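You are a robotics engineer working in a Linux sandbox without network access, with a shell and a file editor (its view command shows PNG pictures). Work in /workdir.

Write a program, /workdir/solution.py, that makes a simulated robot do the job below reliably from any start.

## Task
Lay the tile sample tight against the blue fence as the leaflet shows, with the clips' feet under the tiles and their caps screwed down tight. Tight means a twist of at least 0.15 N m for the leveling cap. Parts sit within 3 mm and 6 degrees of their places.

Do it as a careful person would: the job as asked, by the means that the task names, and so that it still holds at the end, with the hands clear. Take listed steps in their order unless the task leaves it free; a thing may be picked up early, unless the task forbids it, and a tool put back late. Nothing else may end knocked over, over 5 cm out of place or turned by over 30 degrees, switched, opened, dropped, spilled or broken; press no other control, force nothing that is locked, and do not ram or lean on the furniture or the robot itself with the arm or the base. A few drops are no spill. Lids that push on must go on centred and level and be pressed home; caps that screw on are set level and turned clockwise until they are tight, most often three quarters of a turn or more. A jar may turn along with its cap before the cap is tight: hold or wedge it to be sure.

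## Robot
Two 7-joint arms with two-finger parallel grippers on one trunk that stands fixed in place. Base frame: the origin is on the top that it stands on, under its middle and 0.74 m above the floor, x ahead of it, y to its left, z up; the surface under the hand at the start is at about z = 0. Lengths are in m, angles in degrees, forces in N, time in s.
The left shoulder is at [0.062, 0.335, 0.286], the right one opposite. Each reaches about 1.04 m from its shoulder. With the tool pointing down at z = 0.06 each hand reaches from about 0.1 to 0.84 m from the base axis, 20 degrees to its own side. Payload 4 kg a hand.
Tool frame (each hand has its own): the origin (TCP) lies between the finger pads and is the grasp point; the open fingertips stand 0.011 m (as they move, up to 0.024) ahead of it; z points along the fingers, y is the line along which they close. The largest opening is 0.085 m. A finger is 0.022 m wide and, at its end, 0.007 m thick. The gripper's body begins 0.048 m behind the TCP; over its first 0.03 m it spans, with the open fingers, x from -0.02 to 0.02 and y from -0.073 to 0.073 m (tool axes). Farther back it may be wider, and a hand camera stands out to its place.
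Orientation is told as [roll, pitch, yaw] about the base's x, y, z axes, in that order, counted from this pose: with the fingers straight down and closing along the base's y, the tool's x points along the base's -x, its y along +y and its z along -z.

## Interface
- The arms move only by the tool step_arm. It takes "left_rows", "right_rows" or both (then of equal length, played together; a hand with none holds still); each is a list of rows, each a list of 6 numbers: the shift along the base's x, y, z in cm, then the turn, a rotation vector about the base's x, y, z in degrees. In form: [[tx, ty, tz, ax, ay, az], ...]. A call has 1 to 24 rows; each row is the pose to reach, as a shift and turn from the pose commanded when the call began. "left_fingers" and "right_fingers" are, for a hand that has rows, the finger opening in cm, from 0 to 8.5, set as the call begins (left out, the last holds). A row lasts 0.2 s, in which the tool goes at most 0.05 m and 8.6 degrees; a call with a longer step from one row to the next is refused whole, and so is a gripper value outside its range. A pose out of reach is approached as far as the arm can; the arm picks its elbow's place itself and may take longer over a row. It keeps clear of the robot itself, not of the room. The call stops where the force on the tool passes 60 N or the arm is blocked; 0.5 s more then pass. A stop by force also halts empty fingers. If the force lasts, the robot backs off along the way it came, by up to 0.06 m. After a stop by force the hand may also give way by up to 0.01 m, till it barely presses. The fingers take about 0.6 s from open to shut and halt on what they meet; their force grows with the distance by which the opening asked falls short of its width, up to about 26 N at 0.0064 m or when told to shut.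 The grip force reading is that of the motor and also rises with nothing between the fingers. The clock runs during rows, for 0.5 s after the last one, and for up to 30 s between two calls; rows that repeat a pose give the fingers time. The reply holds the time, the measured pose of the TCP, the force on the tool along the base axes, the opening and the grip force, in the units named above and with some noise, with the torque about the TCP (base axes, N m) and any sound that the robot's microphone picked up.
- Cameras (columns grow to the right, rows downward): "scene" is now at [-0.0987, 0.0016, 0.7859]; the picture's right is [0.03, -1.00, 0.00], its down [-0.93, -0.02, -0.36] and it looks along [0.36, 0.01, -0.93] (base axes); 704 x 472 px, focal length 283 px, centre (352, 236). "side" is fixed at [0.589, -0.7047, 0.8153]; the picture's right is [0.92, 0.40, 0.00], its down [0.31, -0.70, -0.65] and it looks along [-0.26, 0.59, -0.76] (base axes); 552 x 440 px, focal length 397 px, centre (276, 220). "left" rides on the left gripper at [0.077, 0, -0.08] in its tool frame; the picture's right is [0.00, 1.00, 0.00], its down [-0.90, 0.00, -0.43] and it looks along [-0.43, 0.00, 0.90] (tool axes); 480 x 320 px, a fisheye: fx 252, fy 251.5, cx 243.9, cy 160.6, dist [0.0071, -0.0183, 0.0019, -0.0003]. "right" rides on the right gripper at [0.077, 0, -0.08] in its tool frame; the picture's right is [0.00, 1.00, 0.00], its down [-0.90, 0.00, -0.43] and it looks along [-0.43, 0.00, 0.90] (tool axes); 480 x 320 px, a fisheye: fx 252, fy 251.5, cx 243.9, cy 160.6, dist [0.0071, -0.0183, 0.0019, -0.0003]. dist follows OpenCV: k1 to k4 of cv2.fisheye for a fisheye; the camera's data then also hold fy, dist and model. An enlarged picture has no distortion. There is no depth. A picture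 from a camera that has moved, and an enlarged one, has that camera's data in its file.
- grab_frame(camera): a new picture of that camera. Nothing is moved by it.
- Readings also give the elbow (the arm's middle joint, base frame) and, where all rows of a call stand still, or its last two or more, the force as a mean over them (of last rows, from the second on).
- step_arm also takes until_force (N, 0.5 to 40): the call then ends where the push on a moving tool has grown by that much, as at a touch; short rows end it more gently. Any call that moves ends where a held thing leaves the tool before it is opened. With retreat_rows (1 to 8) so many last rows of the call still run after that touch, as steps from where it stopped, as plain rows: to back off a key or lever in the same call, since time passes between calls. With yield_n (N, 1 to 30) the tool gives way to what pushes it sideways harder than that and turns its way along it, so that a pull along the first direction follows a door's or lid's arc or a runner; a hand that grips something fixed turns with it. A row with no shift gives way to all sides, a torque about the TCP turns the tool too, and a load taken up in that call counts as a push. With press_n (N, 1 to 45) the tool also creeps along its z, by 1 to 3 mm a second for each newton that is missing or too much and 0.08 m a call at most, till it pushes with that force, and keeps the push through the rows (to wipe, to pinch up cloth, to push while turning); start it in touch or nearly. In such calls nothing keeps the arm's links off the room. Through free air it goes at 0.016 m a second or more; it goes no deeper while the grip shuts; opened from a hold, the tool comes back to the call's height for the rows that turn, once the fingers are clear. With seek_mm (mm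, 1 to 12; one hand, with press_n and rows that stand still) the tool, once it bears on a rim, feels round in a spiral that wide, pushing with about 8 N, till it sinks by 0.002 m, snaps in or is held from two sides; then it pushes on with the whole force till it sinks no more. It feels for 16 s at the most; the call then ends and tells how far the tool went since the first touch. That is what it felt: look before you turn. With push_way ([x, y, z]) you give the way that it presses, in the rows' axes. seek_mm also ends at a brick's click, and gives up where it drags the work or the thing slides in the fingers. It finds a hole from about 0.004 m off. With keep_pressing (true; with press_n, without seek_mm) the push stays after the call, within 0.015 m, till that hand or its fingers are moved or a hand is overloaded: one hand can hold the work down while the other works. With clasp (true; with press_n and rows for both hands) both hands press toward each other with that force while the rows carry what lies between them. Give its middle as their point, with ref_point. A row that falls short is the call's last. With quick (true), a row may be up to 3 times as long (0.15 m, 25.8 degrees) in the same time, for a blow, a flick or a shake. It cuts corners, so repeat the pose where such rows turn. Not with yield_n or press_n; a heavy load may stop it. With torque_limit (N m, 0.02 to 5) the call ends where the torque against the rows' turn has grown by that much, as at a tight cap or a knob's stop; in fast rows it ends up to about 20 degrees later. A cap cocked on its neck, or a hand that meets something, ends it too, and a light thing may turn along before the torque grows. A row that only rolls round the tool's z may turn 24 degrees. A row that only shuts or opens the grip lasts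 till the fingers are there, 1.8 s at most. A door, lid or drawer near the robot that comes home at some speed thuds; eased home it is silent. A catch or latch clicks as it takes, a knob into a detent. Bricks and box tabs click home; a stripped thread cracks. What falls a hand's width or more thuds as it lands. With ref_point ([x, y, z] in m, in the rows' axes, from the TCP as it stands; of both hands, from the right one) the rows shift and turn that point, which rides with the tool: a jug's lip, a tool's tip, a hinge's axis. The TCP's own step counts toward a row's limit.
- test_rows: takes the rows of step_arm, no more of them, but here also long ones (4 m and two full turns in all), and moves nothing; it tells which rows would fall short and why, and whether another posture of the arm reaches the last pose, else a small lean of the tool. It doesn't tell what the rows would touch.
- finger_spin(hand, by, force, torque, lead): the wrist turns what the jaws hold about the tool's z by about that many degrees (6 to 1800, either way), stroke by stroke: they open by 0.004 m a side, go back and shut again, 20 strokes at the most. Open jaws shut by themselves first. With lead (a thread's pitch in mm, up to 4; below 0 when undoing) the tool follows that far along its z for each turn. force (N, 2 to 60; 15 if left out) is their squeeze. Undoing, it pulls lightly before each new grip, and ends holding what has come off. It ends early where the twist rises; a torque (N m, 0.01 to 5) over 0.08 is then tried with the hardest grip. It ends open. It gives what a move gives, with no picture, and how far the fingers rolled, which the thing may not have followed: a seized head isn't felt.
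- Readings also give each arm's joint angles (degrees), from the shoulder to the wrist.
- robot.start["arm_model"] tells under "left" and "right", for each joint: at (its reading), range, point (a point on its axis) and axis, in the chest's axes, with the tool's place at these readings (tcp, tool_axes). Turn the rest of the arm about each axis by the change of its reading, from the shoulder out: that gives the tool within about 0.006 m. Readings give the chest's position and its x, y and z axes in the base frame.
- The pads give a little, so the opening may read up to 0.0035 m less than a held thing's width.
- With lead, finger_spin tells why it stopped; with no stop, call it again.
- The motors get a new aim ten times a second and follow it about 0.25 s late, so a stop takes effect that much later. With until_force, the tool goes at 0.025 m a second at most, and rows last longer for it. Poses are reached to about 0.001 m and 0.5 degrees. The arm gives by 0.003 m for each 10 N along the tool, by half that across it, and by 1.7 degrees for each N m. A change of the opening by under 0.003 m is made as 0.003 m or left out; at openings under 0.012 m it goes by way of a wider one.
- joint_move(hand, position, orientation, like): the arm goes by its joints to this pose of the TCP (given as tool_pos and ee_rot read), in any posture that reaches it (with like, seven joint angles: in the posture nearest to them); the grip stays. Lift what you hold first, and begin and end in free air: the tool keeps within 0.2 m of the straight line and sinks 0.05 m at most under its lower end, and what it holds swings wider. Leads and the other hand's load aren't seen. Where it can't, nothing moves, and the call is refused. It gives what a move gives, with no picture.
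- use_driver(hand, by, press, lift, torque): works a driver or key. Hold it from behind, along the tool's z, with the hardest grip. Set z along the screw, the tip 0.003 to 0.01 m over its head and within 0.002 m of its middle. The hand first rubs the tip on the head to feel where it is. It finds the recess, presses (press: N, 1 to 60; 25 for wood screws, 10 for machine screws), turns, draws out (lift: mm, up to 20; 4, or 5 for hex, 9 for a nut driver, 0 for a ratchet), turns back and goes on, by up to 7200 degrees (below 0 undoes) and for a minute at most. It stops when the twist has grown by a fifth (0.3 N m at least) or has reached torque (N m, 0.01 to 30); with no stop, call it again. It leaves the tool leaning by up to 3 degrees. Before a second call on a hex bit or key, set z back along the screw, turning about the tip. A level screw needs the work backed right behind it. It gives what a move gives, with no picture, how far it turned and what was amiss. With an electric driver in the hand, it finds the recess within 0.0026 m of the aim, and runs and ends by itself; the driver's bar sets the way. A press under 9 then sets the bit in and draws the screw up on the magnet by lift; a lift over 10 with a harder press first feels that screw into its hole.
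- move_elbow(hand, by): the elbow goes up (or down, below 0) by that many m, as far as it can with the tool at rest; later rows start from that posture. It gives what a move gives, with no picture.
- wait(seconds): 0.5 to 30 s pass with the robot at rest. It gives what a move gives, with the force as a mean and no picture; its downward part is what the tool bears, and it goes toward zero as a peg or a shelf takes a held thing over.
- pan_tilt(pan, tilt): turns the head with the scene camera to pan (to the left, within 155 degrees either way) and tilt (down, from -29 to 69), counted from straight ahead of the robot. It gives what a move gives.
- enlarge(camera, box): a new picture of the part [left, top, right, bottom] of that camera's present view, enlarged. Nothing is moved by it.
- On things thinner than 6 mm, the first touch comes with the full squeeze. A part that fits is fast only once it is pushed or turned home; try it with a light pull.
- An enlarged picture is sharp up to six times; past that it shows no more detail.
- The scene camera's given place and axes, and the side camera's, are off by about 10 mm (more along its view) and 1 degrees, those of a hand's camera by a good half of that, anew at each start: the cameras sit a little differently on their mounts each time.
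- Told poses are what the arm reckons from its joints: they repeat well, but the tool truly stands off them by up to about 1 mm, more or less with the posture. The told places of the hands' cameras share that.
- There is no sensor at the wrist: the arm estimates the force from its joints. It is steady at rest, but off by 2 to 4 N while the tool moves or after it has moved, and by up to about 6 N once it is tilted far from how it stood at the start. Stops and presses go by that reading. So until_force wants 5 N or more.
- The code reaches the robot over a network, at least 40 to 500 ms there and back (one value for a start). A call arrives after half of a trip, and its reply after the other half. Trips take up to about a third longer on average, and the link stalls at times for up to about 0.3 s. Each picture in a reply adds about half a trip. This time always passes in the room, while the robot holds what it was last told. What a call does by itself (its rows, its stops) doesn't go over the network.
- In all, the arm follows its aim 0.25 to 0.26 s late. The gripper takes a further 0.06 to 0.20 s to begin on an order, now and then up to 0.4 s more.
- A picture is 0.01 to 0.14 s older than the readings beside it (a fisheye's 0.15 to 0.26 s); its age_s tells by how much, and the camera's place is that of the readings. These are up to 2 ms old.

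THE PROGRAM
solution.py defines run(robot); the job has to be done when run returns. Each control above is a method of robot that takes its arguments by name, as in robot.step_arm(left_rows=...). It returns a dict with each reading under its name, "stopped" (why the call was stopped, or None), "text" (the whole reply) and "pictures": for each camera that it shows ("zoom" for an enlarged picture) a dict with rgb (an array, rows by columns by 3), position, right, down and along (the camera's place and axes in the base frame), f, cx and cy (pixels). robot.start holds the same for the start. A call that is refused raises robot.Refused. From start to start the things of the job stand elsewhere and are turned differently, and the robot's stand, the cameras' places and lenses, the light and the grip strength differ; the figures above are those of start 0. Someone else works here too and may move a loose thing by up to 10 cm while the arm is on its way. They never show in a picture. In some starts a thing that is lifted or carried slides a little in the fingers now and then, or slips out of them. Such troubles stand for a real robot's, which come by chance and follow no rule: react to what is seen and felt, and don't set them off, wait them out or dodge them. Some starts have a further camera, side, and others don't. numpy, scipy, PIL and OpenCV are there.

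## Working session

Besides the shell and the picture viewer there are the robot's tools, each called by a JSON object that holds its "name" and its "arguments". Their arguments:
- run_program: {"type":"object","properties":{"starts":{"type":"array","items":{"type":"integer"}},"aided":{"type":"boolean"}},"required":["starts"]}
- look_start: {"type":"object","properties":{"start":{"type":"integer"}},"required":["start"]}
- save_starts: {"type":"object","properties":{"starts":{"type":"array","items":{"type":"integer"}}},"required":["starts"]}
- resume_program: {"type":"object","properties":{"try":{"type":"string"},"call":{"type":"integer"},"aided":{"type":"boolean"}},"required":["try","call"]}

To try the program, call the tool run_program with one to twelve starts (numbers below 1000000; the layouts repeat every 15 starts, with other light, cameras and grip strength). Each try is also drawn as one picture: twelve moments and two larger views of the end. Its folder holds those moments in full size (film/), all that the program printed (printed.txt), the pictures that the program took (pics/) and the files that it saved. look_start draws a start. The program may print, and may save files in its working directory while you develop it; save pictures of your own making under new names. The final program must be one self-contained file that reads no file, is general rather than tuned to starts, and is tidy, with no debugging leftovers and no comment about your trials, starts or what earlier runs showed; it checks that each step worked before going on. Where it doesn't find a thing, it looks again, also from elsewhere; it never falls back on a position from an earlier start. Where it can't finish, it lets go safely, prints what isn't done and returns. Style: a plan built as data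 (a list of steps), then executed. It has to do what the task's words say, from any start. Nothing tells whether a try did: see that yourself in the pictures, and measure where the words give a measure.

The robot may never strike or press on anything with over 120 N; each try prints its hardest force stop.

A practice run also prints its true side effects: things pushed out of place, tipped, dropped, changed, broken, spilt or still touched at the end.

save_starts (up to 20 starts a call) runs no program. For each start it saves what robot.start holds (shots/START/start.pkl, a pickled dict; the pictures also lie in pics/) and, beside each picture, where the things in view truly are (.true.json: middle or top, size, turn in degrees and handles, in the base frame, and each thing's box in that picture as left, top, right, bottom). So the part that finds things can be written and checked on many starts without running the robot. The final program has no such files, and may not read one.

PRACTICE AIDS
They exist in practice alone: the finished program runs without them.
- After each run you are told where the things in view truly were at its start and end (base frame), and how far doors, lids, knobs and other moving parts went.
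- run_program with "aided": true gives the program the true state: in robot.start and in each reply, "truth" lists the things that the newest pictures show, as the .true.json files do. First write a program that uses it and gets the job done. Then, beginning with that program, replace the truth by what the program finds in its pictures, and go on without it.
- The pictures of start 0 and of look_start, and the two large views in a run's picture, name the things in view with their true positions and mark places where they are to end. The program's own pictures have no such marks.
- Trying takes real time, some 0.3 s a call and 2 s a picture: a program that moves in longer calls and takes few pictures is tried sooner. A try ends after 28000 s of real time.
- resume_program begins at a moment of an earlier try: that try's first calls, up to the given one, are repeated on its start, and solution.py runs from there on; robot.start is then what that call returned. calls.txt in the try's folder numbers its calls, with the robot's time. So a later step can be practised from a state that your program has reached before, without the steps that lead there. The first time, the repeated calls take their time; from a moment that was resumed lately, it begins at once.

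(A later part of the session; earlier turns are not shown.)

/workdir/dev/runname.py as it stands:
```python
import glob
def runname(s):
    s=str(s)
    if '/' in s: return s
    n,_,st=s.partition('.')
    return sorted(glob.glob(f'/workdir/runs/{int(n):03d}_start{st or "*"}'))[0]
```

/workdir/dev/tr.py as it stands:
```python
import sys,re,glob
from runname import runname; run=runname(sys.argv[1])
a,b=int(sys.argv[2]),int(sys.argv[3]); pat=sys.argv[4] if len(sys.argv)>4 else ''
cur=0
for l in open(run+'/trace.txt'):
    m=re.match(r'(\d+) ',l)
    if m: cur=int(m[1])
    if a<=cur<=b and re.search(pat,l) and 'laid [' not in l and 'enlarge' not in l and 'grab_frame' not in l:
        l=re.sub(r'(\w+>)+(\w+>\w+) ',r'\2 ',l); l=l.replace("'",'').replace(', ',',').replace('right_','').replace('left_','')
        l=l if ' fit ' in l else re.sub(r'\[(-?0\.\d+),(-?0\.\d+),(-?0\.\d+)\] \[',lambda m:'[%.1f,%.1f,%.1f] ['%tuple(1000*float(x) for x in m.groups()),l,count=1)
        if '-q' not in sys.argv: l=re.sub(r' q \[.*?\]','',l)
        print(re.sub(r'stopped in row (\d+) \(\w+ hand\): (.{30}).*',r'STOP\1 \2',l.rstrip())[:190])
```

{"name": "run_program", "arguments": {"starts": [11,13,0,4,10], "aided": true}}

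```text
start 11: the program ran to its end; ended at 880 s after 602 calls; force stops 0; side effects: none; picture: runs/033_start11/film.png
truly, at the start (base frame, m): short green floor tile middle [0.085, 0.153, 0.005], turned -5.0 degrees; short green floor tile middle [0.201, 0.476, 0.005], turned -52.0 degrees; short green floor tile middle [0.254, 0.307, 0.005], turned -78.0 degrees; short green floor tile middle [0.335, 0.467, 0.005], turned -82.0 degrees; long cream floor tile middle [0.419, 0.428, 0.005], turned -88.0 degrees; leveling clip middle [0.111, -0.164, 0.023], turned 31.0 degrees; leveling clip middle [0.217, -0.23, 0.023], turned 42.0 degrees; leveling clip middle [0.329, -0.303, 0.023], turned -147.0 degrees; leveling clip middle [0.319, -0.386, 0.023], turned -51.0 degrees; leveling cap middle [0.441, -0.116, 0.014], turned -157.0 degrees; leveling cap middle [0.354, -0.244, 0.014], turned -97.0 degrees; leveling cap middle [0.497, -0.208, 0.014], turned -126.0 degrees; leveling cap middle [0.451, -0.414, 0.014], turned -165.0 degrees; tile leaflet middle [0.612, 0.105, 0.133], turned -96.0 degrees
truly, at the end (base frame, m): short green floor tile middle [0.363, -0.012, 0.02], turned -90.0 degrees; short green floor tile middle [0.201, 0.476, 0.005], turned -52.0 degrees; short green floor tile middle [0.254, 0.307, 0.005], turned -78.0 degrees; short green floor tile middle [0.363, 0.113, 0.02], turned 90.0 degrees; long cream floor tile middle [0.311, 0.05, 0.02], turned 90.0 degrees; leveling clip middle [0.337, -0.012, 0.035], turned -90.0 degrees; leveling clip middle [0.284, 0.112, 0.035], turned 90.0 degrees; leveling clip middle [0.337, 0.113, 0.035], turned -90.0 degrees; leveling clip middle [0.284, -0.013, 0.035],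 turned -88.0 degrees; leveling cap middle [0.441, -0.116, 0.014], turned -157.0 degrees; leveling cap middle [0.354, -0.244, 0.014], turned -97.0 degrees; leveling cap middle [0.497, -0.209, 0.014], turned -127.0 degrees; leveling cap middle [0.451, -0.414, 0.014], turned -165.0 degrees; tile leaflet middle [0.612, 0.105, 0.133], turned -96.0 degrees
[77] Setback in "lay a green tile against the fence": the green tile has slid too far in the hand.
[212] Setback in "slide a clip under the first row": the clip's foot doesn't drop into its channel.
[233] Setback in "slide a clip under the first row": the clip slipped out of the fingers.
[251] Setback in "slide a clip under the first row": the clip slipped out of the fingers.
[346] Setback in "slide a clip under the first row": the clip slipped out of the fingers.
[386] Setback in "slide a clip under the first row": the clip slipped out of the fingers.
[572] Setback in "slide a clip under the cream tile": the clip's foot doesn't drop into its channel.
calls 602 sim 880.1 real 880

start 13: the program ran to its end; ended at 689 s after 465 calls; force stops 0; side effects: none; picture: runs/033_start13/film.png
truly, at the start (base frame, m): short green floor tile middle [0.46, 0.461, 0.005], turned -159.0 degrees; short green floor tile middle [0.549, 0.615, 0.005], turned 57.0 degrees; short green floor tile middle [0.593, 0.339, 0.005], turned -137.0 degrees; short green floor tile middle [0.685, 0.571, 0.005], turned 80.0 degrees; long cream floor tile middle [0.671, 0.304, 0.005], turned -133.0 degrees; leveling clip middle [0.158, -0.008, 0.023], turned 162.0 degrees; leveling clip middle [0.023, 0.168, 0.023], turned -65.0 degrees; leveling clip middle [0.135, -0.13, 0.023], turned 10.0 degrees; leveling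 clip middle [-0.066, -0.086, 0.023], turned 127.0 degrees; leveling cap middle [0.171, 0.107, 0.014], turned -27.0 degrees; leveling cap middle [0.257, 0.028, 0.014], turned -50.0 degrees; leveling cap middle [0.278, -0.108, 0.014], turned -16.0 degrees; leveling cap middle [0.181, -0.261, 0.014], turned -3.0 degrees; tile leaflet middle [0.575, -0.021, 0.133], turned -130.0 degrees
truly, at the end (base frame, m): short green floor tile middle [0.39, 0.088, 0.02], turned -135.0 degrees; short green floor tile middle [0.549, 0.615, 0.005], turned 57.0 degrees; short green floor tile middle [0.593, 0.339, 0.005], turned -137.0 degrees; short green floor tile middle [0.478, 0.176, 0.02], turned 45.0 degrees; long cream floor tile middle [0.397, 0.169, 0.02], turned -135.0 degrees; leveling clip middle [0.459, 0.195, 0.035], turned -135.0 degrees; leveling clip middle [0.333, 0.143, 0.035], turned 45.0 degrees; leveling clip middle [0.371, 0.106, 0.035], turned -135.0 degrees; leveling clip middle [0.422, 0.232, 0.035], turned -135.0 degrees; leveling cap middle [0.171, 0.107, 0.014], turned -27.0 degrees; leveling cap middle [0.257, 0.028, 0.014], turned -50.0 degrees; leveling cap middle [0.278, -0.108, 0.014], turned -16.0 degrees; leveling cap middle [0.181, -0.261, 0.014], turned -3.0 degrees; tile leaflet middle [0.575, -0.021, 0.133], turned -130.0 degrees
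[144] Setback in "slide a clip under the first row": the clip slipped out of the fingers.
[227] Setback in "slide a clip under the first row": the clip slipped out of the fingers.
[373] Setback in "slide a clip under the cream tile": the clip slipped out of the fingers.
calls 465 sim 689.0 real 664

start 0: the program ran to its end; ended at 729 s after 459 calls; force stops 0; side effects: none; picture: runs/033_start0/film.png
truly, at the start (base frame, m): short green floor tile middle [0.076, 0.124, 0.005], turned -131.0 degrees; short green floor tile middle [0.235, 0.364, 0.005], turned -106.0 degrees; short green floor tile middle [0.362, 0.198, 0.005], turned -61.0 degrees; short green floor tile middle [0.378, 0.373, 0.005], turned -70.0 degrees; long cream floor tile middle [0.493, 0.304, 0.005], turned -97.0 degrees; leveling clip middle [0.07, -0.129, 0.023], turned 156.0 degrees; leveling clip middle [0.216, -0.241, 0.023], turned -148.0 degrees; leveling clip middle [0.333, -0.413, 0.023], turned -95.0 degrees; leveling clip middle [0.337, -0.501, 0.023], turned -113.0 degrees; leveling cap middle [0.331, -0.273, 0.014], turned -64.0 degrees; leveling cap middle [0.25, -0.322, 0.014], turned 96.0 degrees; leveling cap middle [0.358, -0.362, 0.014], turned -165.0 degrees; leveling cap middle [0.433, -0.493, 0.014], turned 101.0 degrees; tile leaflet middle [0.561, -0.084, 0.133], turned -86.0 degrees
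truly, at the end (base frame, m): short green floor tile middle [0.076, 0.124, 0.005], turned -131.0 degrees; short green floor tile middle [0.235, 0.364, 0.005], turned -106.0 degrees; short green floor tile middle [0.363, -0.112, 0.02], turned -90.0 degrees; short green floor tile middle [0.363, 0.013, 0.02], turned 90.0 degrees; long cream floor tile middle [0.311, -0.05, 0.02], turned 90.0 degrees; leveling clip middle [0.337, 0.013, 0.035], turned -90.0 degrees; leveling clip middle [0.284, 0.012, 0.035], turned -90.0 degrees; leveling clip middle [0.284, -0.112, 0.035], turned -90.0 degrees; leveling clip middle [0.337, -0.113, 0.035], turned -90.0 degrees; leveling cap middle [0.331, -0.273, 0.014], turned -64.0 degrees; leveling cap middle [0.25, -0.322, 0.014], turned 96.0 degrees; leveling cap middle [0.358, -0.362, 0.014], turned -165.0 degrees; leveling cap middle [0.433, -0.493, 0.014], turned 101.0 degrees; tile leaflet middle [0.561, -0.084, 0.133], turned -86.0 degrees
[143] Setback in "slide a clip under the first row": the clip slipped out of the fingers.
[303] Setback in "slide a clip under the cream tile": the clip slipped out of the fingers.
[369] Setback in "slide a clip under the cream tile": the clip slipped out of the fingers.
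calls 459 sim 728.6 real 682

start 4: the program ran to its end; ended at 514 s after 333 calls; force stops 0; side effects: none; picture: runs/033_start4/film.png
truly, at the start (base frame, m): short green floor tile middle [0.184, 0.232, 0.005], turned 62.0 degrees; short green floor tile middle [0.205, 0.374, 0.005], turned 9.0 degrees; short green floor tile middle [0.346, 0.187, 0.005], turned -116.0 degrees; short green floor tile middle [0.349, 0.38, 0.005], turned -83.0 degrees; long cream floor tile middle [0.493, 0.334, 0.005], turned 78.0 degrees; leveling clip middle [0.275, -0.267, 0.023], turned 59.0 degrees; leveling clip middle [0.273, -0.364, 0.023], turned -101.0 degrees; leveling clip middle [0.172, -0.409, 0.023], turned -115.0 degrees; leveling clip middle [0.303, -0.487, 0.023], turned 123.0 degrees; leveling cap middle [0.361, -0.277, 0.014], turned -35.0 degrees; leveling cap middle [0.162, -0.276, 0.014], turned 1.0 degrees; leveling cap middle [0.477, -0.39, 0.014], turned -144.0 degrees; leveling cap middle [0.358, -0.388, 0.014], turned 29.0 degrees; tile leaflet middle [0.557, -0.097, 0.133], turned -102.0 degrees
truly, at the end (base frame, m): short green floor tile middle [0.184, 0.232, 0.005], turned 62.0 degrees; short green floor tile middle [0.205, 0.374, 0.005], turned 9.0 degrees; short green floor tile middle [0.363, 0.013, 0.02], turned 90.0 degrees; short green floor tile middle [0.363, -0.112, 0.02], turned 90.0 degrees; long cream floor tile middle [0.311, -0.05, 0.02], turned -90.0 degrees; leveling clip middle [0.284, 0.013, 0.035], turned 90.0 degrees; leveling clip middle [0.337, -0.112, 0.035], turned -90.0 degrees; leveling clip middle [0.284, -0.113, 0.035], turned -90.0 degrees; leveling clip middle [0.337,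 0.013, 0.035], turned -90.0 degrees; leveling cap middle [0.361, -0.277, 0.014], turned -35.0 degrees; leveling cap middle [0.16, -0.276, 0.014], turned 0.0 degrees; leveling cap middle [0.477, -0.39, 0.014], turned -144.0 degrees; leveling cap middle [0.358, -0.388, 0.014], turned 29.0 degrees; tile leaflet middle [0.557, -0.097, 0.133], turned -102.0 degrees
[242] Setback in "slide a clip under the cream tile": the clip slipped out of the fingers.
calls 333 sim 513.4 real 495

start 10: the program ran to its end; ended at 843 s after 565 calls; force stops 0; side effects: none; picture: runs/033_start10/film.png
truly, at the start (base frame, m): short green floor tile middle [0.359, 0.449, 0.005], turned -170.0 degrees; short green floor tile middle [0.529, 0.578, 0.005], turned 101.0 degrees; short green floor tile middle [0.511, 0.395, 0.005], turned 50.0 degrees; short green floor tile middle [0.665, 0.477, 0.005], turned -101.0 degrees; long cream floor tile middle [0.667, 0.311, 0.005], turned 49.0 degrees; leveling clip middle [0.104, 0.15, 0.023], turned -67.0 degrees; leveling clip middle [0.171, 0.064, 0.023], turned -161.0 degrees; leveling clip middle [0.084, 0.044, 0.023], turned 36.0 degrees; leveling clip middle [0.037, -0.118, 0.023], turned 42.0 degrees; leveling cap middle [0.293, -0.001, 0.014], turned -162.0 degrees; leveling cap middle [0.268, -0.102, 0.014], turned 161.0 degrees; leveling cap middle [0.195, -0.126, 0.014], turned -143.0 degrees; leveling cap middle [0.112, -0.263, 0.014], turned 33.0 degrees; tile leaflet middle [0.575, -0.061, 0.133], turned -145.0 degrees
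truly, at the end (base frame, m): short green floor tile middle [0.39, 0.088, 0.02], turned -135.0 degrees; short green floor tile middle [0.478, 0.176, 0.02], turned -135.0 degrees; short green floor tile middle [0.554, 0.477, 0.005], turned 51.0 degrees; short green floor tile middle [0.665, 0.477, 0.005], turned -101.0 degrees; long cream floor tile middle [0.397, 0.169, 0.02], turned 45.0 degrees; leveling clip middle [0.422, 0.232, 0.035], turned 45.0 degrees; leveling clip middle [0.46, 0.195, 0.035], turned -135.0 degrees; leveling clip middle [0.333, 0.143, 0.035], turned 45.0 degrees; leveling clip middle [0.371, 0.106, 0.035], turned 45.0 degrees; leveling cap middle [0.301, -0.006, 0.014], turned -168.0 degrees; leveling cap middle [0.268, -0.102, 0.014], turned 161.0 degrees; leveling cap middle [0.195, -0.126, 0.014], turned -143.0 degrees; leveling cap middle [0.112, -0.263, 0.014], turned 33.0 degrees; tile leaflet middle [0.575, -0.061, 0.133], turned -145.0 degrees
[104] Setback in "lay a green tile against the fence": the green tile is no longer where it was.
[190] Setback in "slide a clip under the first row": the clip slipped out of the fingers.
[208] Setback in "slide a clip under the first row": the clip is no longer where it was.
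[343] Setback in "slide a clip under the cream tile": the clip slipped out of the fingers.
[371] Setback in "slide a clip under the cream tile": the clip slipped out of the fingers.
[467] Setback in "slide a clip under the cream tile": the clip slipped out of the fingers.
calls 565 sim 843.1 real 829
```

```bash
cd /workdir && for s in 11 0 10 13; do echo "--- $s"; grep "EXAMINED\|INJECT\|PRINT\|TAKE\|wait" runs/033_start$s/trace.txt | cut -c1-190 | grep -v "direct True"; done
```

```text
--- 11
PRINT 77 Setback in "lay a green tile against the fence": the green tile has slid too far in the hand.
PRINT 212 Setback in "slide a clip under the first row": the clip's foot doesn't drop into its channel.
INJECT 231 clip 1 6
PRINT 233 Setback in "slide a clip under the first row": the clip slipped out of the fingers.
241 357s R recover>find_missing>take_stock>examine>note_drifting>wait_till 0 {'seconds': 2.805000000000007} [0.3118, -0.2485, 0.1098] [-0.2, 0.0, -100.0] F [2.8, -1.5, -1.9] Tz 0.14 g 0.0699
EXAMINED 242 clip [0.316, -0.227, 0.02] [('cl', [0.317, -0.235, 0.008], 99)] [] truth ([0.317, -0.234, 0.008], 98)
TAKE 244 right ('cl', [0.316, -0.21, 0.008], 99) lean 8 slant 107 width 0.0097 opening 0.030 direct False
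246 376s R recover>tidy>take>wait_till 0 {'seconds': 14.199999999999989} [0.3159, -0.2087, 0.0529] [0.0, -8.1, -89.1] F [1.4, 0.1, -1.1] Tz -0.05 g 0.03 q [24, 29, -12, 132, 28, 27, 30]  
PRINT 251 Setback in "slide a clip under the first row": the clip slipped out of the fingers.
259 392s R recover>find_missing>take_stock>examine>note_drifting>wait_till 0 {'seconds': 2.798999999999978} [0.3001, -0.221, 0.1099] [0.2, -0.1, -100.4] F [0.4, 0.7, -2.1] Tz 0.13 g 0.0699 q
EXAMINED 260 clip [0.304, -0.199, 0.02] [('cl', [0.303, -0.202, 0.008], 99)] [] truth ([0.303, -0.201, 0.008], 98)
TAKE 262 right ('cl', [0.306, -0.173, 0.008], 99) lean 8 slant 107 width 0.0097 opening 0.030 direct False
264 411s R recover>tidy>take>wait_till 0 {'seconds': 14.299999999999955} [0.3062, -0.1715, 0.0528] [-0.1, -8.0, -94.9] F [-0.5, -1.5, -1.1] Tz 0.13 g 0.03 q [31, 30, -10, 129, 22, 29, 25]  
283 435s R recover>tidy>put_aside>find_missing>take_stock>examine>note_drifting>wait_till 0 {'seconds': 2.7959999999999923} [0.3383, -0.3407, 0.1102] [0.2, -0.1, -140.3] F [1.7, -0.8, -1.1] 
EXAMINED 284 clip [0.355, -0.326, 0.02] [('cl', [0.357, -0.323, 0.008], 99)] [] truth ([0.357, -0.322, 0.008], 98)
TAKE 287 right ('cl', [0.376, -0.289, 0.008], 99) lean 48 slant 51 width 0.0097 opening 0.030 direct False
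289 453s R recover>tidy>take>wait_till 0 {'seconds': 9.399999999999977} [0.3704, -0.2982, 0.0518] [0.0, -48.2, 60.1] F [1.1, 0.4, -1.2] Tz 0.13 g 0.0305 q [-40, 48, 2, 142, -88, 48, 14]  
EXAMINED 321 clip [0.599, -0.24, 0.02] [('cl', [0.601, -0.241, 0.023])] [] truth ([0.601, -0.241, 0.023], 0)
INJECT 344 clip 2 11
PRINT 346 Setback in "slide a clip under the first row": the clip slipped out of the fingers.
EXAMINED 360 clip [0.571, -0.136, 0.02] [('cl', [0.579, -0.129, 0.023])] [] truth ([0.579, -0.129, 0.023], 0)
INJECT 384 clip 8 9
PRINT 386 Setback in "slide a clip under the first row": the clip slipped out of the fingers.
EXAMINED 401 clip [0.272, 0.011, 0.02] [('cl', [0.267, 0.003, 0.022], 101)] [] truth ([0.267, 0.003, 0.022], 103)
TAKE 403 left ('cl', [0.267, 0.003, 0.022], 101) lean 48 slant 53 width 0.0097 opening 0.030 direct False
EXAMINED 429 clip [0.399, -0.162, 0.02] [('cl', [0.401, -0.16, 0.023])] [] truth ([0.402, -0.16, 0.023], 0)
TAKE 522 right ('cl', [0.579, -0.129, 0.023]) lean 44 slant 44 width 0.0097 opening 0.034 direct False
PRINT 572 Setback in "slide a clip under the cream tile": the clip's foot doesn't drop into its channel.
--- 0
INJECT 141 clip 14 17
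PRINT 143 Setback in "slide a clip under the first row": the clip slipped out of the fingers.
EXAMINED 157 clip [0.241, 0.066, 0.02] [('cl', [0.25, 0.067, 0.03], 98)] [] truth ([0.251, 0.067, 0.03], 98)
TAKE 159 left ('cl', [0.25, 0.067, 0.03], 98) lean 56 slant 42 width 0.0097 opening 0.021 direct False
INJECT 301 clip 7 8
PRINT 303 Setback in "slide a clip under the cream tile": the clip slipped out of the fingers.
EXAMINED 317 clip [0.243, -0.071, 0.02] [('cl', [0.235, -0.065, 0.024], 99)] [] truth ([0.235, -0.065, 0.023], 98)
TAKE 319 right ('cl', [0.235, -0.065, 0.024], 99) lean 40 slant 59 width 0.0097 opening 0.030 direct False
EXAMINED 344 clip [0.402, -0.238, 0.02] [('cl', [0.399, -0.237, 0.023])] [] truth ([0.4, -0.237, 0.023], 0)
INJECT 367 clip 4 6
PRINT 369 Setback in "slide a clip under the cream tile": the clip slipped out of the fingers.
377 594s R recover>find_missing>take_stock>examine>note_drifting>wait_till 0 {'seconds': 2.782000000000039} [0.1491, -0.0386, 0.1098] [0.3, 0.2, -60.3] F [0.6, 1.3, -0.6] Tz 0.1 g 0.07 q [61
EXAMINED 386 clip [0.138, -0.019, 0.02] [('cl', [0.139, -0.02, 0.012], 107)] [] truth ([0.139, -0.019, 0.011], 107)
TAKE 393 left ('cl', [0.139, -0.02, 0.012], 107) lean 56 slant 51 width 0.0097 opening 0.030 direct False
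EXAMINED 422 clip [0.322, 0.158, 0.02] [('cl', [0.322, 0.162, 0.023])] [] truth ([0.322, 0.161, 0.023], 0)
--- 10
PRINT 104 Setback in "lay a green tile against the fence": the green tile is no longer where it was.
EXAMINED 120 green tile [0.544, 0.464, 0.02] [('gr', [0.554, 0.477, 0.005])] [] truth ([0.554, 0.477, 0.005], 0)
INJECT 188 clip 5 11
PRINT 190 Setback in "slide a clip under the first row": the clip slipped out of the fingers.
198 291s R recover>find_missing>take_stock>examine>note_drifting>wait_till 0 {'seconds': 2.77800000000002} [0.3975, -0.6134, 0.3404] [0.1, 0.1, 50.1] F [0.4, -0.2, 1.5] Tz -0.12 g 0.0699 q [
EXAMINED 199 clip [0.258, 0.027, 0.02] [('cl', [0.259, 0.027, 0.008], 99)] [] truth ([0.259, 0.027, 0.008], 98)
TAKE 206 right ('cl', [0.273, 0.007, 0.008], 99) lean 40 slant 59 width 0.0097 opening 0.030 direct False
PRINT 208 Setback in "slide a clip under the first row": the clip is no longer where it was.
217 326s R recover>find_missing>take_stock>examine>note_drifting>wait_till 0 {'seconds': 2.8380000000000223} [0.2652, -0.0041, 0.11] [0.0, -0.1, -100.0] F [0.2, 0.8, 1.2] Tz -0.12 g 0.0699 q
EXAMINED 225 clip [0.27, 0.017, 0.02] [('cl', [0.262, 0.02, 0.008], 99)] [] truth ([0.263, 0.021, 0.008], 98)
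TAKE 227 right ('cl', [0.262, 0.02, 0.008], 99) lean 48 slant 51 width 0.0097 opening 0.030 direct False
EXAMINED 254 clip [0.561, 0.122, 0.02] [('cl', [0.559, 0.121, 0.023])] [] truth ([0.56, 0.122, 0.023], 0)
INJECT 341 clip 3 16
PRINT 343 Setback in "slide a clip under the cream tile": the clip slipped out of the fingers.
351 543s R recover>find_missing>take_stock>examine>note_drifting>wait_till 0 {'seconds': 2.8220000000000027} [0.1321, 0.0752, 0.1099] [-0.2, -0.3, -100.2] F [0.7, -0.7, 0.7] Tz -0.01 g 0.070
EXAMINED 360 clip [0.136, 0.097, 0.02] [('cl', [0.127, 0.083, 0.009], 99)] [] truth ([0.127, 0.084, 0.008], 98)
TAKE 363 right ('cl', [0.127, 0.083, 0.009], 99) lean 0 slant 99 width 0.0097 opening 0.030 direct False
PRINT 371 Setback in "slide a clip under the cream tile": the clip slipped out of the fingers.
379 588s R recover>find_missing>take_stock>examine>note_drifting>wait_till 0 {'seconds': 2.8360000000000127} [0.1992, 0.2631, 0.1091] [0.0, -0.2, -140.1] F [-0.4, 1.0, 0.8] Tz -0.11 g 0.0703
EXAMINED 387 clip [0.188, 0.311, 0.02] [('cl', [0.178, 0.326, 0.008], 100)] [] truth ([0.178, 0.327, 0.008], 98)
TAKE 390 right ('cl', [0.178, 0.326, 0.008], 100) lean 16 slant 116 width 0.0097 opening 0.030 direct False
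412 639s R recover>tidy>put_aside>find_missing>take_stock>examine>note_drifting>wait_till 0 {'seconds': 2.8319999999999936} [0.2144, 0.0359, 0.1094] [0.0, 0.1, -160.1] F [0.1, -0.1, 0.5] Tz 
EXAMINED 413 clip [0.235, 0.044, 0.02] [('cl', [0.238, 0.041, 0.008], 99)] [] truth ([0.238, 0.042, 0.008], 98)
TAKE 415 right ('cl', [0.269, 0.022, 0.008], 99) lean 48 slant 51 width 0.0097 opening 0.030 direct False
417 657s R recover>tidy>take>wait_till 0 {'seconds': 11.0} [0.2597, 0.0272, 0.0523] [0.2, -48.0, -30.1] F [1.6, 0.4, 2.7] Tz -0.23 g 0.0304 q [86, 53, -5, 101, 49, 67, 22]  
EXAMINED 444 clip [0.522, 0.079, 0.02] [('cl', [0.519, 0.079, 0.023])] [] truth ([0.52, 0.08, 0.023], 0)
INJECT 465 clip 6 8
PRINT 467 Setback in "slide a clip under the cream tile": the clip slipped out of the fingers.
EXAMINED 481 clip [0.433, 0.213, 0.02] [('cl', [0.441, 0.21, 0.048], 0)] [] truth ([0.441, 0.211, 0.049], 0)
TAKE 483 right ('cl', [0.441, 0.21, 0.048], 0) lean 0 slant 0 width 0.0097 opening 0.034 direct False
EXAMINED 521 clip [0.519, 0.083, 0.02] [('cl', [0.52, 0.08, 0.023])] [] truth ([0.521, 0.081, 0.023], 0)
--- 13
INJECT 142 clip 3 13
PRINT 144 Setback in "slide a clip under the first row": the clip slipped out of the fingers.
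153 234s R recover>find_missing>take_stock>examine>note_drifting>wait_till 0 {'seconds': 2.813999999999993} [0.397, -0.6125, 0.3398] [0.1, -0.1, 49.9] F [1.8, -0.3, 0.4] Tz -0.14 g 0.07 q [-
EXAMINED 162 clip [0.22, -0.06, 0.02] [('cl', [0.22, -0.067, 0.011], 108)] [] truth ([0.22, -0.067, 0.011], 107)
TAKE 165 left ('cl', [0.22, -0.067, 0.011], 108) lean 48 slant 60 width 0.0097 opening 0.030 direct False
EXAMINED 192 clip [0.234, -0.165, 0.02] [('cl', [0.236, -0.163, 0.023])] [] truth ([0.236, -0.163, 0.023], 0)
INJECT 225 clip 4 16
PRINT 227 Setback in "slide a clip under the first row": the clip slipped out of the fingers.
235 353s R recover>find_missing>take_stock>examine>note_drifting>wait_till 0 {'seconds': 2.8079999999999927} [0.397, -0.6126, 0.3398] [0.1, -0.1, 49.9] F [1.6, -0.5, 0.4] Tz -0.16 g 0.07 q [
EXAMINED 243 clip [0.153, 0.041, 0.02] [('cl', [0.146, 0.052, 0.009], 100)] [] truth ([0.146, 0.052, 0.008], 98)
TAKE 245 left ('cl', [0.146, 0.052, 0.009], 100) lean 13 slant 90 width 0.0023 opening 0.022 direct False
265 398s R recover>tidy>put_aside>find_missing>take_stock>examine>note_drifting>wait_till 0 {'seconds': 2.8100000000000023} [0.397, -0.6125, 0.3398] [0.1, -0.1, 49.9] F [1.3, -0.4, 0.4] Tz -
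EXAMINED 266 clip [0.131, -0.079, 0.02] [('cl', [0.127, -0.078, 0.008], 99)] [] truth ([0.127, -0.078, 0.008], 98)
TAKE 268 left ('cl', [0.099, -0.083, 0.008], 99) lean 48 slant 51 width 0.0097 opening 0.030 direct False
270 417s R recover>tidy>take>wait_till 0 {'seconds': 12.5} [0.397, -0.6125, 0.3398] [0.1, -0.1, 49.9] F [1.3, -0.4, 0.4] Tz -0.14 g 0.07 q [-12, 20, 41, 80, -13, 85, -77]  
EXAMINED 297 clip [0.599, 0.443, 0.02] [('cl', [0.599, 0.44, 0.023])] [] truth ([0.599, 0.44, 0.023], 0)
INJECT 371 clip 16 17
PRINT 373 Setback in "slide a clip under the cream tile": the clip slipped out of the fingers.
EXAMINED 387 clip [0.431, 0.245, 0.02] [('cl', [0.439, 0.246, 0.031], 92)] [] truth ([0.438, 0.245, 0.031], 92)
TAKE 389 left ('cl', [0.439, 0.246, 0.031], 92) lean 48 slant 44 width 0.0097 opening 0.030 direct False
```

```bash
cd /workdir && python3 dev/tr.py 33.11 180 232 | cut -c1-230; echo; python3 dev/tr.py 33.11 545 602 | cut -c1-230
```

```text
    fit clip agree 0.99 sight 1.00 moved [-0.0,-0.1,0.0] [0.0,0.0,1.0] err [-0.0,-0.6,0.0] yaw 0.6 tilt 0.0/0
181 283s R lower>bear 9 {until_force: 6.0} [320.8,-385.4,41.9] [-0.1,-12.0,-141.4] F [1.8,-0.3,-1.2] Tz 0.23 g 0.034
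182 284s R take>fingers 1 {fingers: 0} [320.6,-385.3,41.9] [-0.1,-12.0,-141.4] F [1.9,-0.3,-1.2] Tz 0.25 g 0.0097
183 286s R glide>follow 5  [333.0,-375.3,114.3] [-0.1,-12.1,-141.4] F [1.3,-0.8,-1.2] Tz -0.09 g 0.0097
185 291s R travel>follow 22  [310.3,-12.4,113.8] [-0.1,-11.8,-1.0] F [1.6,-0.9,0.2] Tz 0.05 g 0.0097
    fit clip agree 0.85 sight 0.46 moved [0.2,-0.1,0.0] [0.0,-0.0,4.4] err [0.6,0.5,-0.1] yaw -2.6 tilt 0.2/0
    fit clip agree 0.98 sight 0.47 moved [-0.8,0.2,-1.5] [-0.1,-8.5,6.5] err [-0.3,0.8,-1.6] yaw -0.4 tilt 8.3/0
187 293s R glide>follow 4  [310.3,-12.6,69.3] [-0.3,-11.9,-5.3] F [1.9,-2.9,-0.7] Tz 0.14 g 0.0097
188 295s R lower>bear 5 {until_force: 6.0} [311.2,-12.4,56.9] [-0.3,-11.8,-5.3] F [1.8,-1.2,-0.2] Tz 0.19 g 0.0097 STOP5 the force on the tool changed 
189 296s R lower>bear 1  [310.0,-12.1,57.8] [-0.3,-11.9,-5.3] F [1.1,-0.6,-0.4] Tz 0.22 g 0.0097
190 297s R lower>bear 2 {until_force: 6.0} [310.0,-12.3,56.7] [-0.3,-11.8,-5.3] F [1.3,-1.2,-0.2] Tz 0.25 g 0.0097 STOP2 the force on the tool changed 
191 298s R stand_clip>bear 2  [310.7,-11.4,60.6] [-0.3,-11.9,-5.3] F [1.5,-0.1,-1.5] Tz 0.13 g 0.0097
192 299s R glide>follow 2  [310.5,-12.9,61.3] [0.2,-12.3,-5.4] F [1.8,-0.2,-1.4] Tz 0.09 g 0.0097
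193 300s R lower>bear 2 {until_force: 6.0} [310.3,-12.6,57.0] [0.2,-12.3,-5.4] F [1.3,-1.4,-1.5] Tz 0.18 g 0.0097 STOP2 the force on the tool changed 
194 301s R lower>bear 1  [310.4,-12.8,58.0] [0.2,-12.3,-5.4] F [1.4,-2.3,-1.3] Tz 0.11 g 0.0097
195 302s R lower>bear 2 {until_force: 6.0} [310.6,-13.8,57.0] [0.2,-12.3,-5.4] F [2.7,-1.1,-1.4] Tz 0.04 g 0.0097 STOP2 the force on the tool changed 
196 303s R stand_clip>bear 1  [310.6,-13.7,61.3] [0.2,-12.3,-5.4] F [2.1,-0.9,-3.2] Tz 0.13 g 0.0097
197 304s R glide>follow 2  [310.6,-10.3,61.1] [-0.3,-11.8,-5.3] F [2.3,0.2,-1.4] Tz 0.03 g 0.0097
198 305s R glide>follow 2  [310.5,-10.3,61.1] [-0.3,-11.8,-5.3] F [2.2,0.0,-1.4] Tz 0.04 g 0.0097
199 307s R lower>bear 2 {until_force: 6.0} [310.8,-10.7,57.1] [-0.4,-11.9,-5.3] F [2.1,0.0,0.8] Tz 0.11 g 0.0097 STOP2 the force on the tool changed 
200 307s R lower>bear 1  [310.5,-10.6,58.0] [-0.3,-11.8,-5.3] F [1.8,0.3,-0.5] Tz 0.07 g 0.0097
201 309s R lower>bear 2 {until_force: 6.0} [310.8,-10.4,57.2] [-0.3,-12.1,-5.3] F [2.7,0.4,0.9] Tz 0.15 g 0.0097 STOP2 the force on the tool changed 
202 310s R stand_clip>bear 2  [310.7,-10.7,60.6] [-0.3,-12.1,-5.4] F [3.5,-0.8,0.3] Tz 0.16 g 0.0097
203 311s R glide>follow 2  [310.7,-14.0,60.8] [0.2,-11.5,-5.4] F [0.9,-1.3,-0.6] Tz 0.2 g 0.0097
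204 312s R lower>bear 2 {until_force: 6.0} [310.2,-13.5,57.0] [0.2,-11.5,-5.5] F [1.6,0.0,-1.5] Tz 0.11 g 0.0097 STOP2 the force on the tool changed 
205 313s R lower>bear 1  [310.4,-14.5,58.1] [0.2,-11.5,-5.4] F [1.1,0.6,-3.0] Tz 0.11 g 0.0097
206 314s R lower>bear 2 {until_force: 6.0} [310.0,-14.0,57.1] [0.0,-11.7,-5.4] F [1.3,-0.1,-1.0] Tz 0.15 g 0.0097 STOP2 the force on the tool changed 
207 315s R stand_clip>bear 2  [310.0,-14.3,61.0] [0.0,-11.7,-5.4] F [1.4,-1.3,-0.9] Tz -0.07 g 0.0097
208 316s R glide>follow 2  [310.3,-10.1,60.8] [0.1,-12.2,-5.4] F [0.8,-1.6,-1.3] Tz 0.02 g 0.0097
209 317s R lower>bear 2 {until_force: 6.0} [310.3,-9.6,56.9] [0.1,-12.2,-5.4] F [0.6,-1.1,0.1] Tz 0.0 g 0.0097 STOP2 the force on the tool changed 
210 318s R lower>bear 1  [310.5,-9.8,57.9] [0.1,-12.2,-5.4] F [1.5,-1.3,-0.1] Tz 0.04 g 0.0097
211 319s R lower>bear 2 {until_force: 6.0} [310.7,-9.7,56.7] [0.1,-12.2,-5.4] F [0.7,-2.5,-1.1] Tz 0.15 g 0.0097 STOP2 the force on the tool changed 
212 320s R stand_clip>bear 2  [310.8,-10.1,60.4] [0.1,-12.2,-5.5] F [1.0,-2.1,-1.3] Tz 0.18 g 0.0097
PRINT 212 Setback in "slide a clip under the first row": the clips foot doesnt drop into its channel.
===== recover call 212 t 320 real 303
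213 322s R glide>follow 4  [310.2,-10.2,114.8] [0.2,-12.2,-5.5] F [3.7,-0.5,-1.5] Tz 0.08 g 0.0097
215 325s R travel>follow 9  [358.3,-158.1,113.6] [-0.4,-11.9,-35.3] F [0.7,-2.1,-1.8] Tz 0.06 g 0.0097
    fit clip agree 0.87 sight 0.44 moved [0.4,0.3,-0.1] [-0.0,-0.0,3.5] err [1.5,-0.3,-1.4] yaw -0.5 tilt 0.3/1
    fit clip agree 0.94 sight 0.46 moved [0.5,0.1,-1.7] [-2.4,-3.4,3.3] err [1.6,-0.5,-3.0] yaw -0.7 tilt 4.1/1
217 327s R glide>follow 5  [357.0,-158.7,67.1] [-0.4,-11.9,-38.6] F [2.5,-1.6,-1.3] Tz 0.15 g 0.0097
218 329s R lower>bear 7 {until_force: 6.0} [358.1,-158.5,41.5] [-0.3,-11.9,-38.6] F [1.8,-1.3,0.3] Tz 0.1 g 0.0097
219 330s R release>fingers 1 {fingers: 2.77} [358.1,-158.6,41.4] [-0.3,-11.9,-38.6] F [1.9,-1.7,-1.0] Tz 0.09 g 0.0281
220 332s R glide>follow 4  [357.6,-158.6,97.6] [-0.3,-11.9,-38.6] F [3.5,0.8,-1.7] Tz 0.15 g 0.0281
===== step 4 slide a clip under the first row call 220 t 332 real 315
222 333s R travel>follow 4 {fingers: 3.4} [360.6,-159.6,107.2] [0.4,-0.2,-29.9] F [1.9,-1.2,-1.3] Tz 0.0 g 0.034
TAKE 223 right (cl,[0.359,-0.16,0.023]) lean 0 slant 0 width 0.0097 opening 0.034 direct True
224 336s R take>follow 4 {fingers: 3.4} [359.1,-159.7,74.8] [-0.1,0.5,-29.4] F [2.2,-2.0,0.5] Tz 0.06 g 0.034
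    fit clip agree 0.99 sight 1.00 moved [-0.0,0.0,0.0] [0.0,0.0,-0.1] err [0.3,0.4,0.0] yaw -0.3 tilt 0.0/0
226 338s R lower>bear 9 {until_force: 6.0} [359.4,-160.2,41.4] [-0.1,0.5,-29.4] F [2.5,0.1,-0.6] Tz 0.1 g 0.034
227 339s R take>fingers 1 {fingers: 0} [359.4,-160.2,41.6] [0.2,0.1,-29.4] F [2.0,-1.0,-1.3] Tz -0.02 g 0.0097
228 341s R glide>follow 5  [359.1,-160.1,113.8] [0.0,0.4,-29.4] F [0.0,-1.0,-0.6] Tz -0.07 g 0.0097
230 343s R travel>follow 3  [296.8,-143.0,113.2] [-0.1,0.4,-18.0] F [1.5,-1.0,-0.2] Tz 0.08 g 0.0097
231 344s R glide>follow 4  [286.7,-147.1,118.5] [-5.2,-14.9,-17.1] F [1.2,-1.5,-2.3] Tz 0.07 g 0.0097
INJECT 231 clip 1 6
232 345s R travel>fingers 1 {fingers: 2.17} [286.4,-147.1,118.3] [-5.2,-14.9,-17.1] F [1.7,-1.4,-0.5] Tz 0.19 g 0.0219

545 815s R travel>follow 19  [259.8,-11.6,113.9] [0.1,0.1,179.5] F [3.7,-1.3,-1.7] Tz 0.13 g 0.0097
    fit clip agree 0.93 sight 0.41 moved [-0.3,0.3,-0.1] [-0.0,0.1,6.8] err [-0.3,0.8,-0.4] yaw -4.2 tilt 0.2/0
    fit clip agree 1.00 sight 0.41 moved [-1.0,-0.3,-1.3] [-0.0,-0.1,10.4] err [-1.0,0.1,-1.6] yaw -0.7 tilt 0.3/0
547 817s R glide>follow 4  [260.5,-13.4,69.7] [0.3,0.3,172.8] F [1.7,-2.5,0.2] Tz 0.14 g 0.0097
548 818s R glide>follow 2  [260.8,-13.3,70.0] [0.3,0.3,172.9] F [1.8,-2.4,0.2] Tz 0.15 g 0.0097
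549 820s R lower>bear 5 {until_force: 6.0} [261.1,-12.8,57.2] [0.4,0.3,172.9] F [2.0,-2.2,-0.4] Tz 0.1 g 0.0097 STOP5 the force on the tool changed 
550 821s R lower>bear 1  [260.9,-12.8,58.5] [0.3,0.3,172.9] F [1.9,-1.4,-0.7] Tz 0.09 g 0.0097
551 822s R lower>bear 2 {until_force: 6.0} [261.4,-12.7,57.3] [0.4,0.3,172.9] F [2.1,-0.9,-0.8] Tz 0.13 g 0.0097 STOP2 the force on the tool changed 
552 823s R stand_clip>bear 1  [261.1,-12.8,61.3] [0.3,0.3,172.9] F [0.6,-0.6,-0.2] Tz 0.19 g 0.0097
553 824s R glide>follow 2  [261.0,-13.3,61.3] [0.4,-0.2,172.4] F [0.6,-1.3,-0.1] Tz 0.12 g 0.0097
554 826s R lower>bear 2 {until_force: 6.0} [261.2,-13.2,57.3] [0.4,-0.2,172.4] F [2.9,-0.7,-0.1] Tz 0.14 g 0.0097 STOP2 the force on the tool changed 
555 826s R lower>bear 1  [261.0,-13.2,58.5] [0.4,-0.2,172.4] F [1.9,-1.1,0.8] Tz 0.15 g 0.0097
556 828s R lower>bear 2 {until_force: 6.0} [261.3,-13.1,57.3] [0.4,-0.2,172.4] F [2.8,-1.6,0.9] Tz 0.09 g 0.0097 STOP2 the force on the tool changed 
557 828s R stand_clip>bear 1  [261.2,-13.2,61.6] [0.4,-0.2,172.4] F [2.0,-1.5,-0.5] Tz -0.06 g 0.0097
558 829s R glide>follow 2  [260.7,-11.6,61.1] [0.3,0.3,172.9] F [2.7,-0.7,-0.7] Tz 0.07 g 0.0097
559 831s R lower>bear 2 {until_force: 6.0} [260.5,-12.1,57.3] [0.3,0.3,172.9] F [1.5,-3.3,-0.1] Tz 0.07 g 0.0097 STOP2 the force on the tool changed 
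560 832s R lower>bear 1  [260.5,-12.0,58.4] [0.3,0.3,172.9] F [2.3,-3.1,-0.8] Tz 0.07 g 0.0097
561 833s R lower>bear 2 {until_force: 6.0} [260.6,-12.1,57.4] [0.3,0.3,172.9] F [2.0,-2.5,-0.5] Tz 0.13 g 0.0097 STOP2 the force on the tool changed 
562 834s R stand_clip>bear 1  [260.4,-12.1,61.2] [0.3,0.3,172.9] F [1.7,-2.0,-2.6] Tz 0.19 g 0.0097
563 835s R glide>follow 2  [260.5,-14.1,61.3] [0.3,0.3,172.9] F [1.5,-1.1,-2.3] Tz 0.19 g 0.0097
564 836s R lower>bear 2 {until_force: 6.0} [260.3,-14.1,57.1] [0.3,0.3,172.9] F [0.6,-1.4,-0.8] Tz 0.18 g 0.0097 STOP2 the force on the tool changed 
565 837s R lower>bear 1  [260.4,-14.2,58.2] [0.3,0.3,172.9] F [1.4,-2.1,-1.5] Tz 0.06 g 0.0097
566 838s R lower>bear 2 {until_force: 6.0} [260.7,-13.7,57.2] [0.3,0.3,172.9] F [1.5,-0.7,-1.8] Tz 0.15 g 0.0097 STOP2 the force on the tool changed 
567 839s R stand_clip>bear 2  [260.9,-14.2,60.8] [0.3,0.3,172.9] F [1.8,-1.6,-1.0] Tz 0.08 g 0.0097
568 840s R glide>follow 2  [260.5,-10.8,61.3] [0.3,0.0,172.6] F [1.1,-2.5,-0.8] Tz 0.03 g 0.0097
569 841s R lower>bear 2 {until_force: 6.0} [260.6,-11.4,57.3] [0.4,0.0,172.6] F [2.9,-1.8,0.4] Tz 0.03 g 0.0097 STOP2 the force on the tool changed 
570 842s R lower>bear 1  [260.6,-11.4,58.3] [0.3,0.0,172.6] F [3.1,-3.3,0.0] Tz 0.03 g 0.0097
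571 843s R lower>bear 2 {until_force: 6.0} [260.5,-11.5,57.4] [0.3,0.0,172.6] F [2.6,-2.2,0.2] Tz 0.08 g 0.0097 STOP2 the force on the tool changed 
572 844s R stand_clip>bear 1  [260.5,-10.5,61.4] [0.3,0.0,172.6] F [2.8,-0.7,-0.9] Tz 0.09 g 0.0097
PRINT 572 Setback in "slide a clip under the cream tile": the clips foot doesnt drop into its channel.
===== recover call 572 t 844 real 841
573 846s R glide>follow 4  [260.2,-11.7,114.5] [0.3,0.0,172.6] F [2.2,-1.6,-0.1] Tz 0.1 g 0.0097
575 849s R travel>follow 9  [320.7,-160.9,113.8] [0.2,0.1,142.8] F [-0.1,-0.5,0.9] Tz 0.13 g 0.0097
    fit clip agree 0.98 sight 0.42 moved [-0.2,-0.3,-0.0] [0.0,0.0,2.6] err [-0.4,0.1,-0.5] yaw -2.3 tilt 0.1/0
    fit clip agree 1.00 sight 0.41 moved [-0.5,-0.6,-0.2] [0.2,0.2,4.3] err [-0.6,-0.2,-0.7] yaw -0.6 tilt 0.3/0
577 851s R glide>follow 5  [320.1,-159.9,67.2] [0.4,0.0,140.2] F [0.0,-1.1,0.2] Tz -0.01 g 0.0097
578 853s R lower>bear 7 {until_force: 6.0} [320.1,-159.9,41.8] [0.4,0.1,140.2] F [1.1,-1.5,1.6] Tz 0.1 g 0.0097
579 854s R release>fingers 1 {fingers: 2.77} [320.1,-159.9,41.8] [0.4,0.1,140.2] F [1.1,-1.6,0.2] Tz 0.1 g 0.0281
580 856s R glide>follow 4  [319.6,-160.2,95.9] [0.4,0.1,140.3] F [1.1,-1.6,-1.5] Tz -0.02 g 0.0281
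===== step 7 slide a clip under the cream tile call 580 t 856 real 854
582 857s R travel>follow 3 {fingers: 3.4} [320.2,-159.4,106.6] [0.1,-0.1,149.7] F [1.7,-2.2,-2.3] Tz 0.03 g 0.034
TAKE 583 right (cl,[0.32,-0.16,0.023]) lean 0 slant 0 width 0.0097 opening 0.034 direct True
584 859s R take>follow 4 {fingers: 3.4} [320.5,-160.1,75.0] [-0.1,0.3,152.1] F [0.2,-3.4,-0.7] Tz 0.08 g 0.034
    fit clip agree 1.00 sight 1.00 moved [-0.3,-0.4,0.0] [0.0,0.0,0.4] err [-0.1,-0.4,0.0] yaw 0.3 tilt 0.0/0
586 862s R lower>bear 9 {until_force: 6.0} [320.3,-160.0,41.7] [-0.1,0.3,152.1] F [1.5,-1.1,-0.4] Tz 0.2 g 0.034
587 863s R take>fingers 1 {fingers: 0} [320.4,-160.0,41.8] [-0.5,0.1,152.1] F [1.9,-1.8,-1.1] Tz 0.22 g 0.0097
588 865s R glide>follow 5  [319.9,-159.9,113.9] [-0.5,0.1,152.1] F [2.3,-2.1,-2.8] Tz 0.12 g 0.0097
590 868s R travel>follow 8  [261.5,-12.0,113.7] [-0.1,0.3,179.7] F [-0.4,-1.6,0.7] Tz -0.03 g 0.0097
    fit clip agree 0.98 sight 0.40 moved [-0.2,0.2,-0.1] [0.0,0.1,4.6] err [0.1,0.2,-0.1] yaw -2.5 tilt 0.1/0
    fit clip agree 1.00 sight 0.41 moved [-0.9,-0.3,-1.3] [-0.0,-0.3,7.2] err [-0.6,-0.3,-1.3] yaw 0.1 tilt 0.3/0
592 869s R glide>follow 4  [261.1,-12.9,69.8] [-0.2,0.2,175.2] F [1.7,-1.4,-1.0] Tz 0.17 g 0.0097
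593 871s R lower>bear 5 {until_force: 6.0} [261.1,-12.3,53.5] [-0.2,0.2,175.2] F [1.4,-1.0,1.2] Tz 0.09 g 0.0097
594 872s R stand_clip>bear 1  [261.1,-12.3,53.5] [-0.2,0.2,175.2] F [1.6,-0.7,-0.5] Tz 0.08 g 0.0097
595 873s R release>fingers 1 {fingers: 2.07} [261.1,-12.3,53.5] [-0.2,0.2,175.2] F [1.6,-0.8,-1.1] Tz 0.07 g 0.0213
596 874s R slide_clip>fingers 1 {fingers: 0} [261.1,-12.3,53.5] [-0.2,0.2,175.2] F [1.6,-0.9,-1.0] Tz 0.08 g 0.0097
597 876s R slide_clip>bear 8 {until_force: 15} [284.3,-12.8,53.5] [-0.2,0.1,175.2] F [-0.1,-1.6,-0.6] Tz 0.16 g 0.0097
598 878s R slide_clip>fingers 1 {fingers: 2.07} [285.1,-12.7,53.2] [-0.2,0.1,175.2] F [2.4,-0.5,-1.2] Tz 0.2 g 0.0213
599 879s R glide>follow 4  [285.0,-13.3,96.0] [-0.2,0.1,175.2] F [1.1,-0.9,-1.8] Tz -0.13 g 0.0213
601 880s R travel>follow 2 {fingers: 2.07} [284.3,-11.8,95.7] [0.2,0.1,-179.9] F [2.0,-1.3,-0.3] Tz 0.22 g 0.0213
    fit clip agree 0.98 sight 1.00 moved [-0.5,-0.8,0.0] [0.0,0.0,0.8] err [0.3,-0.1,0.0] yaw -1.2 tilt 0.0/0
===== step 8 lay a green tile in the last row call 602 t 880 real 880
```

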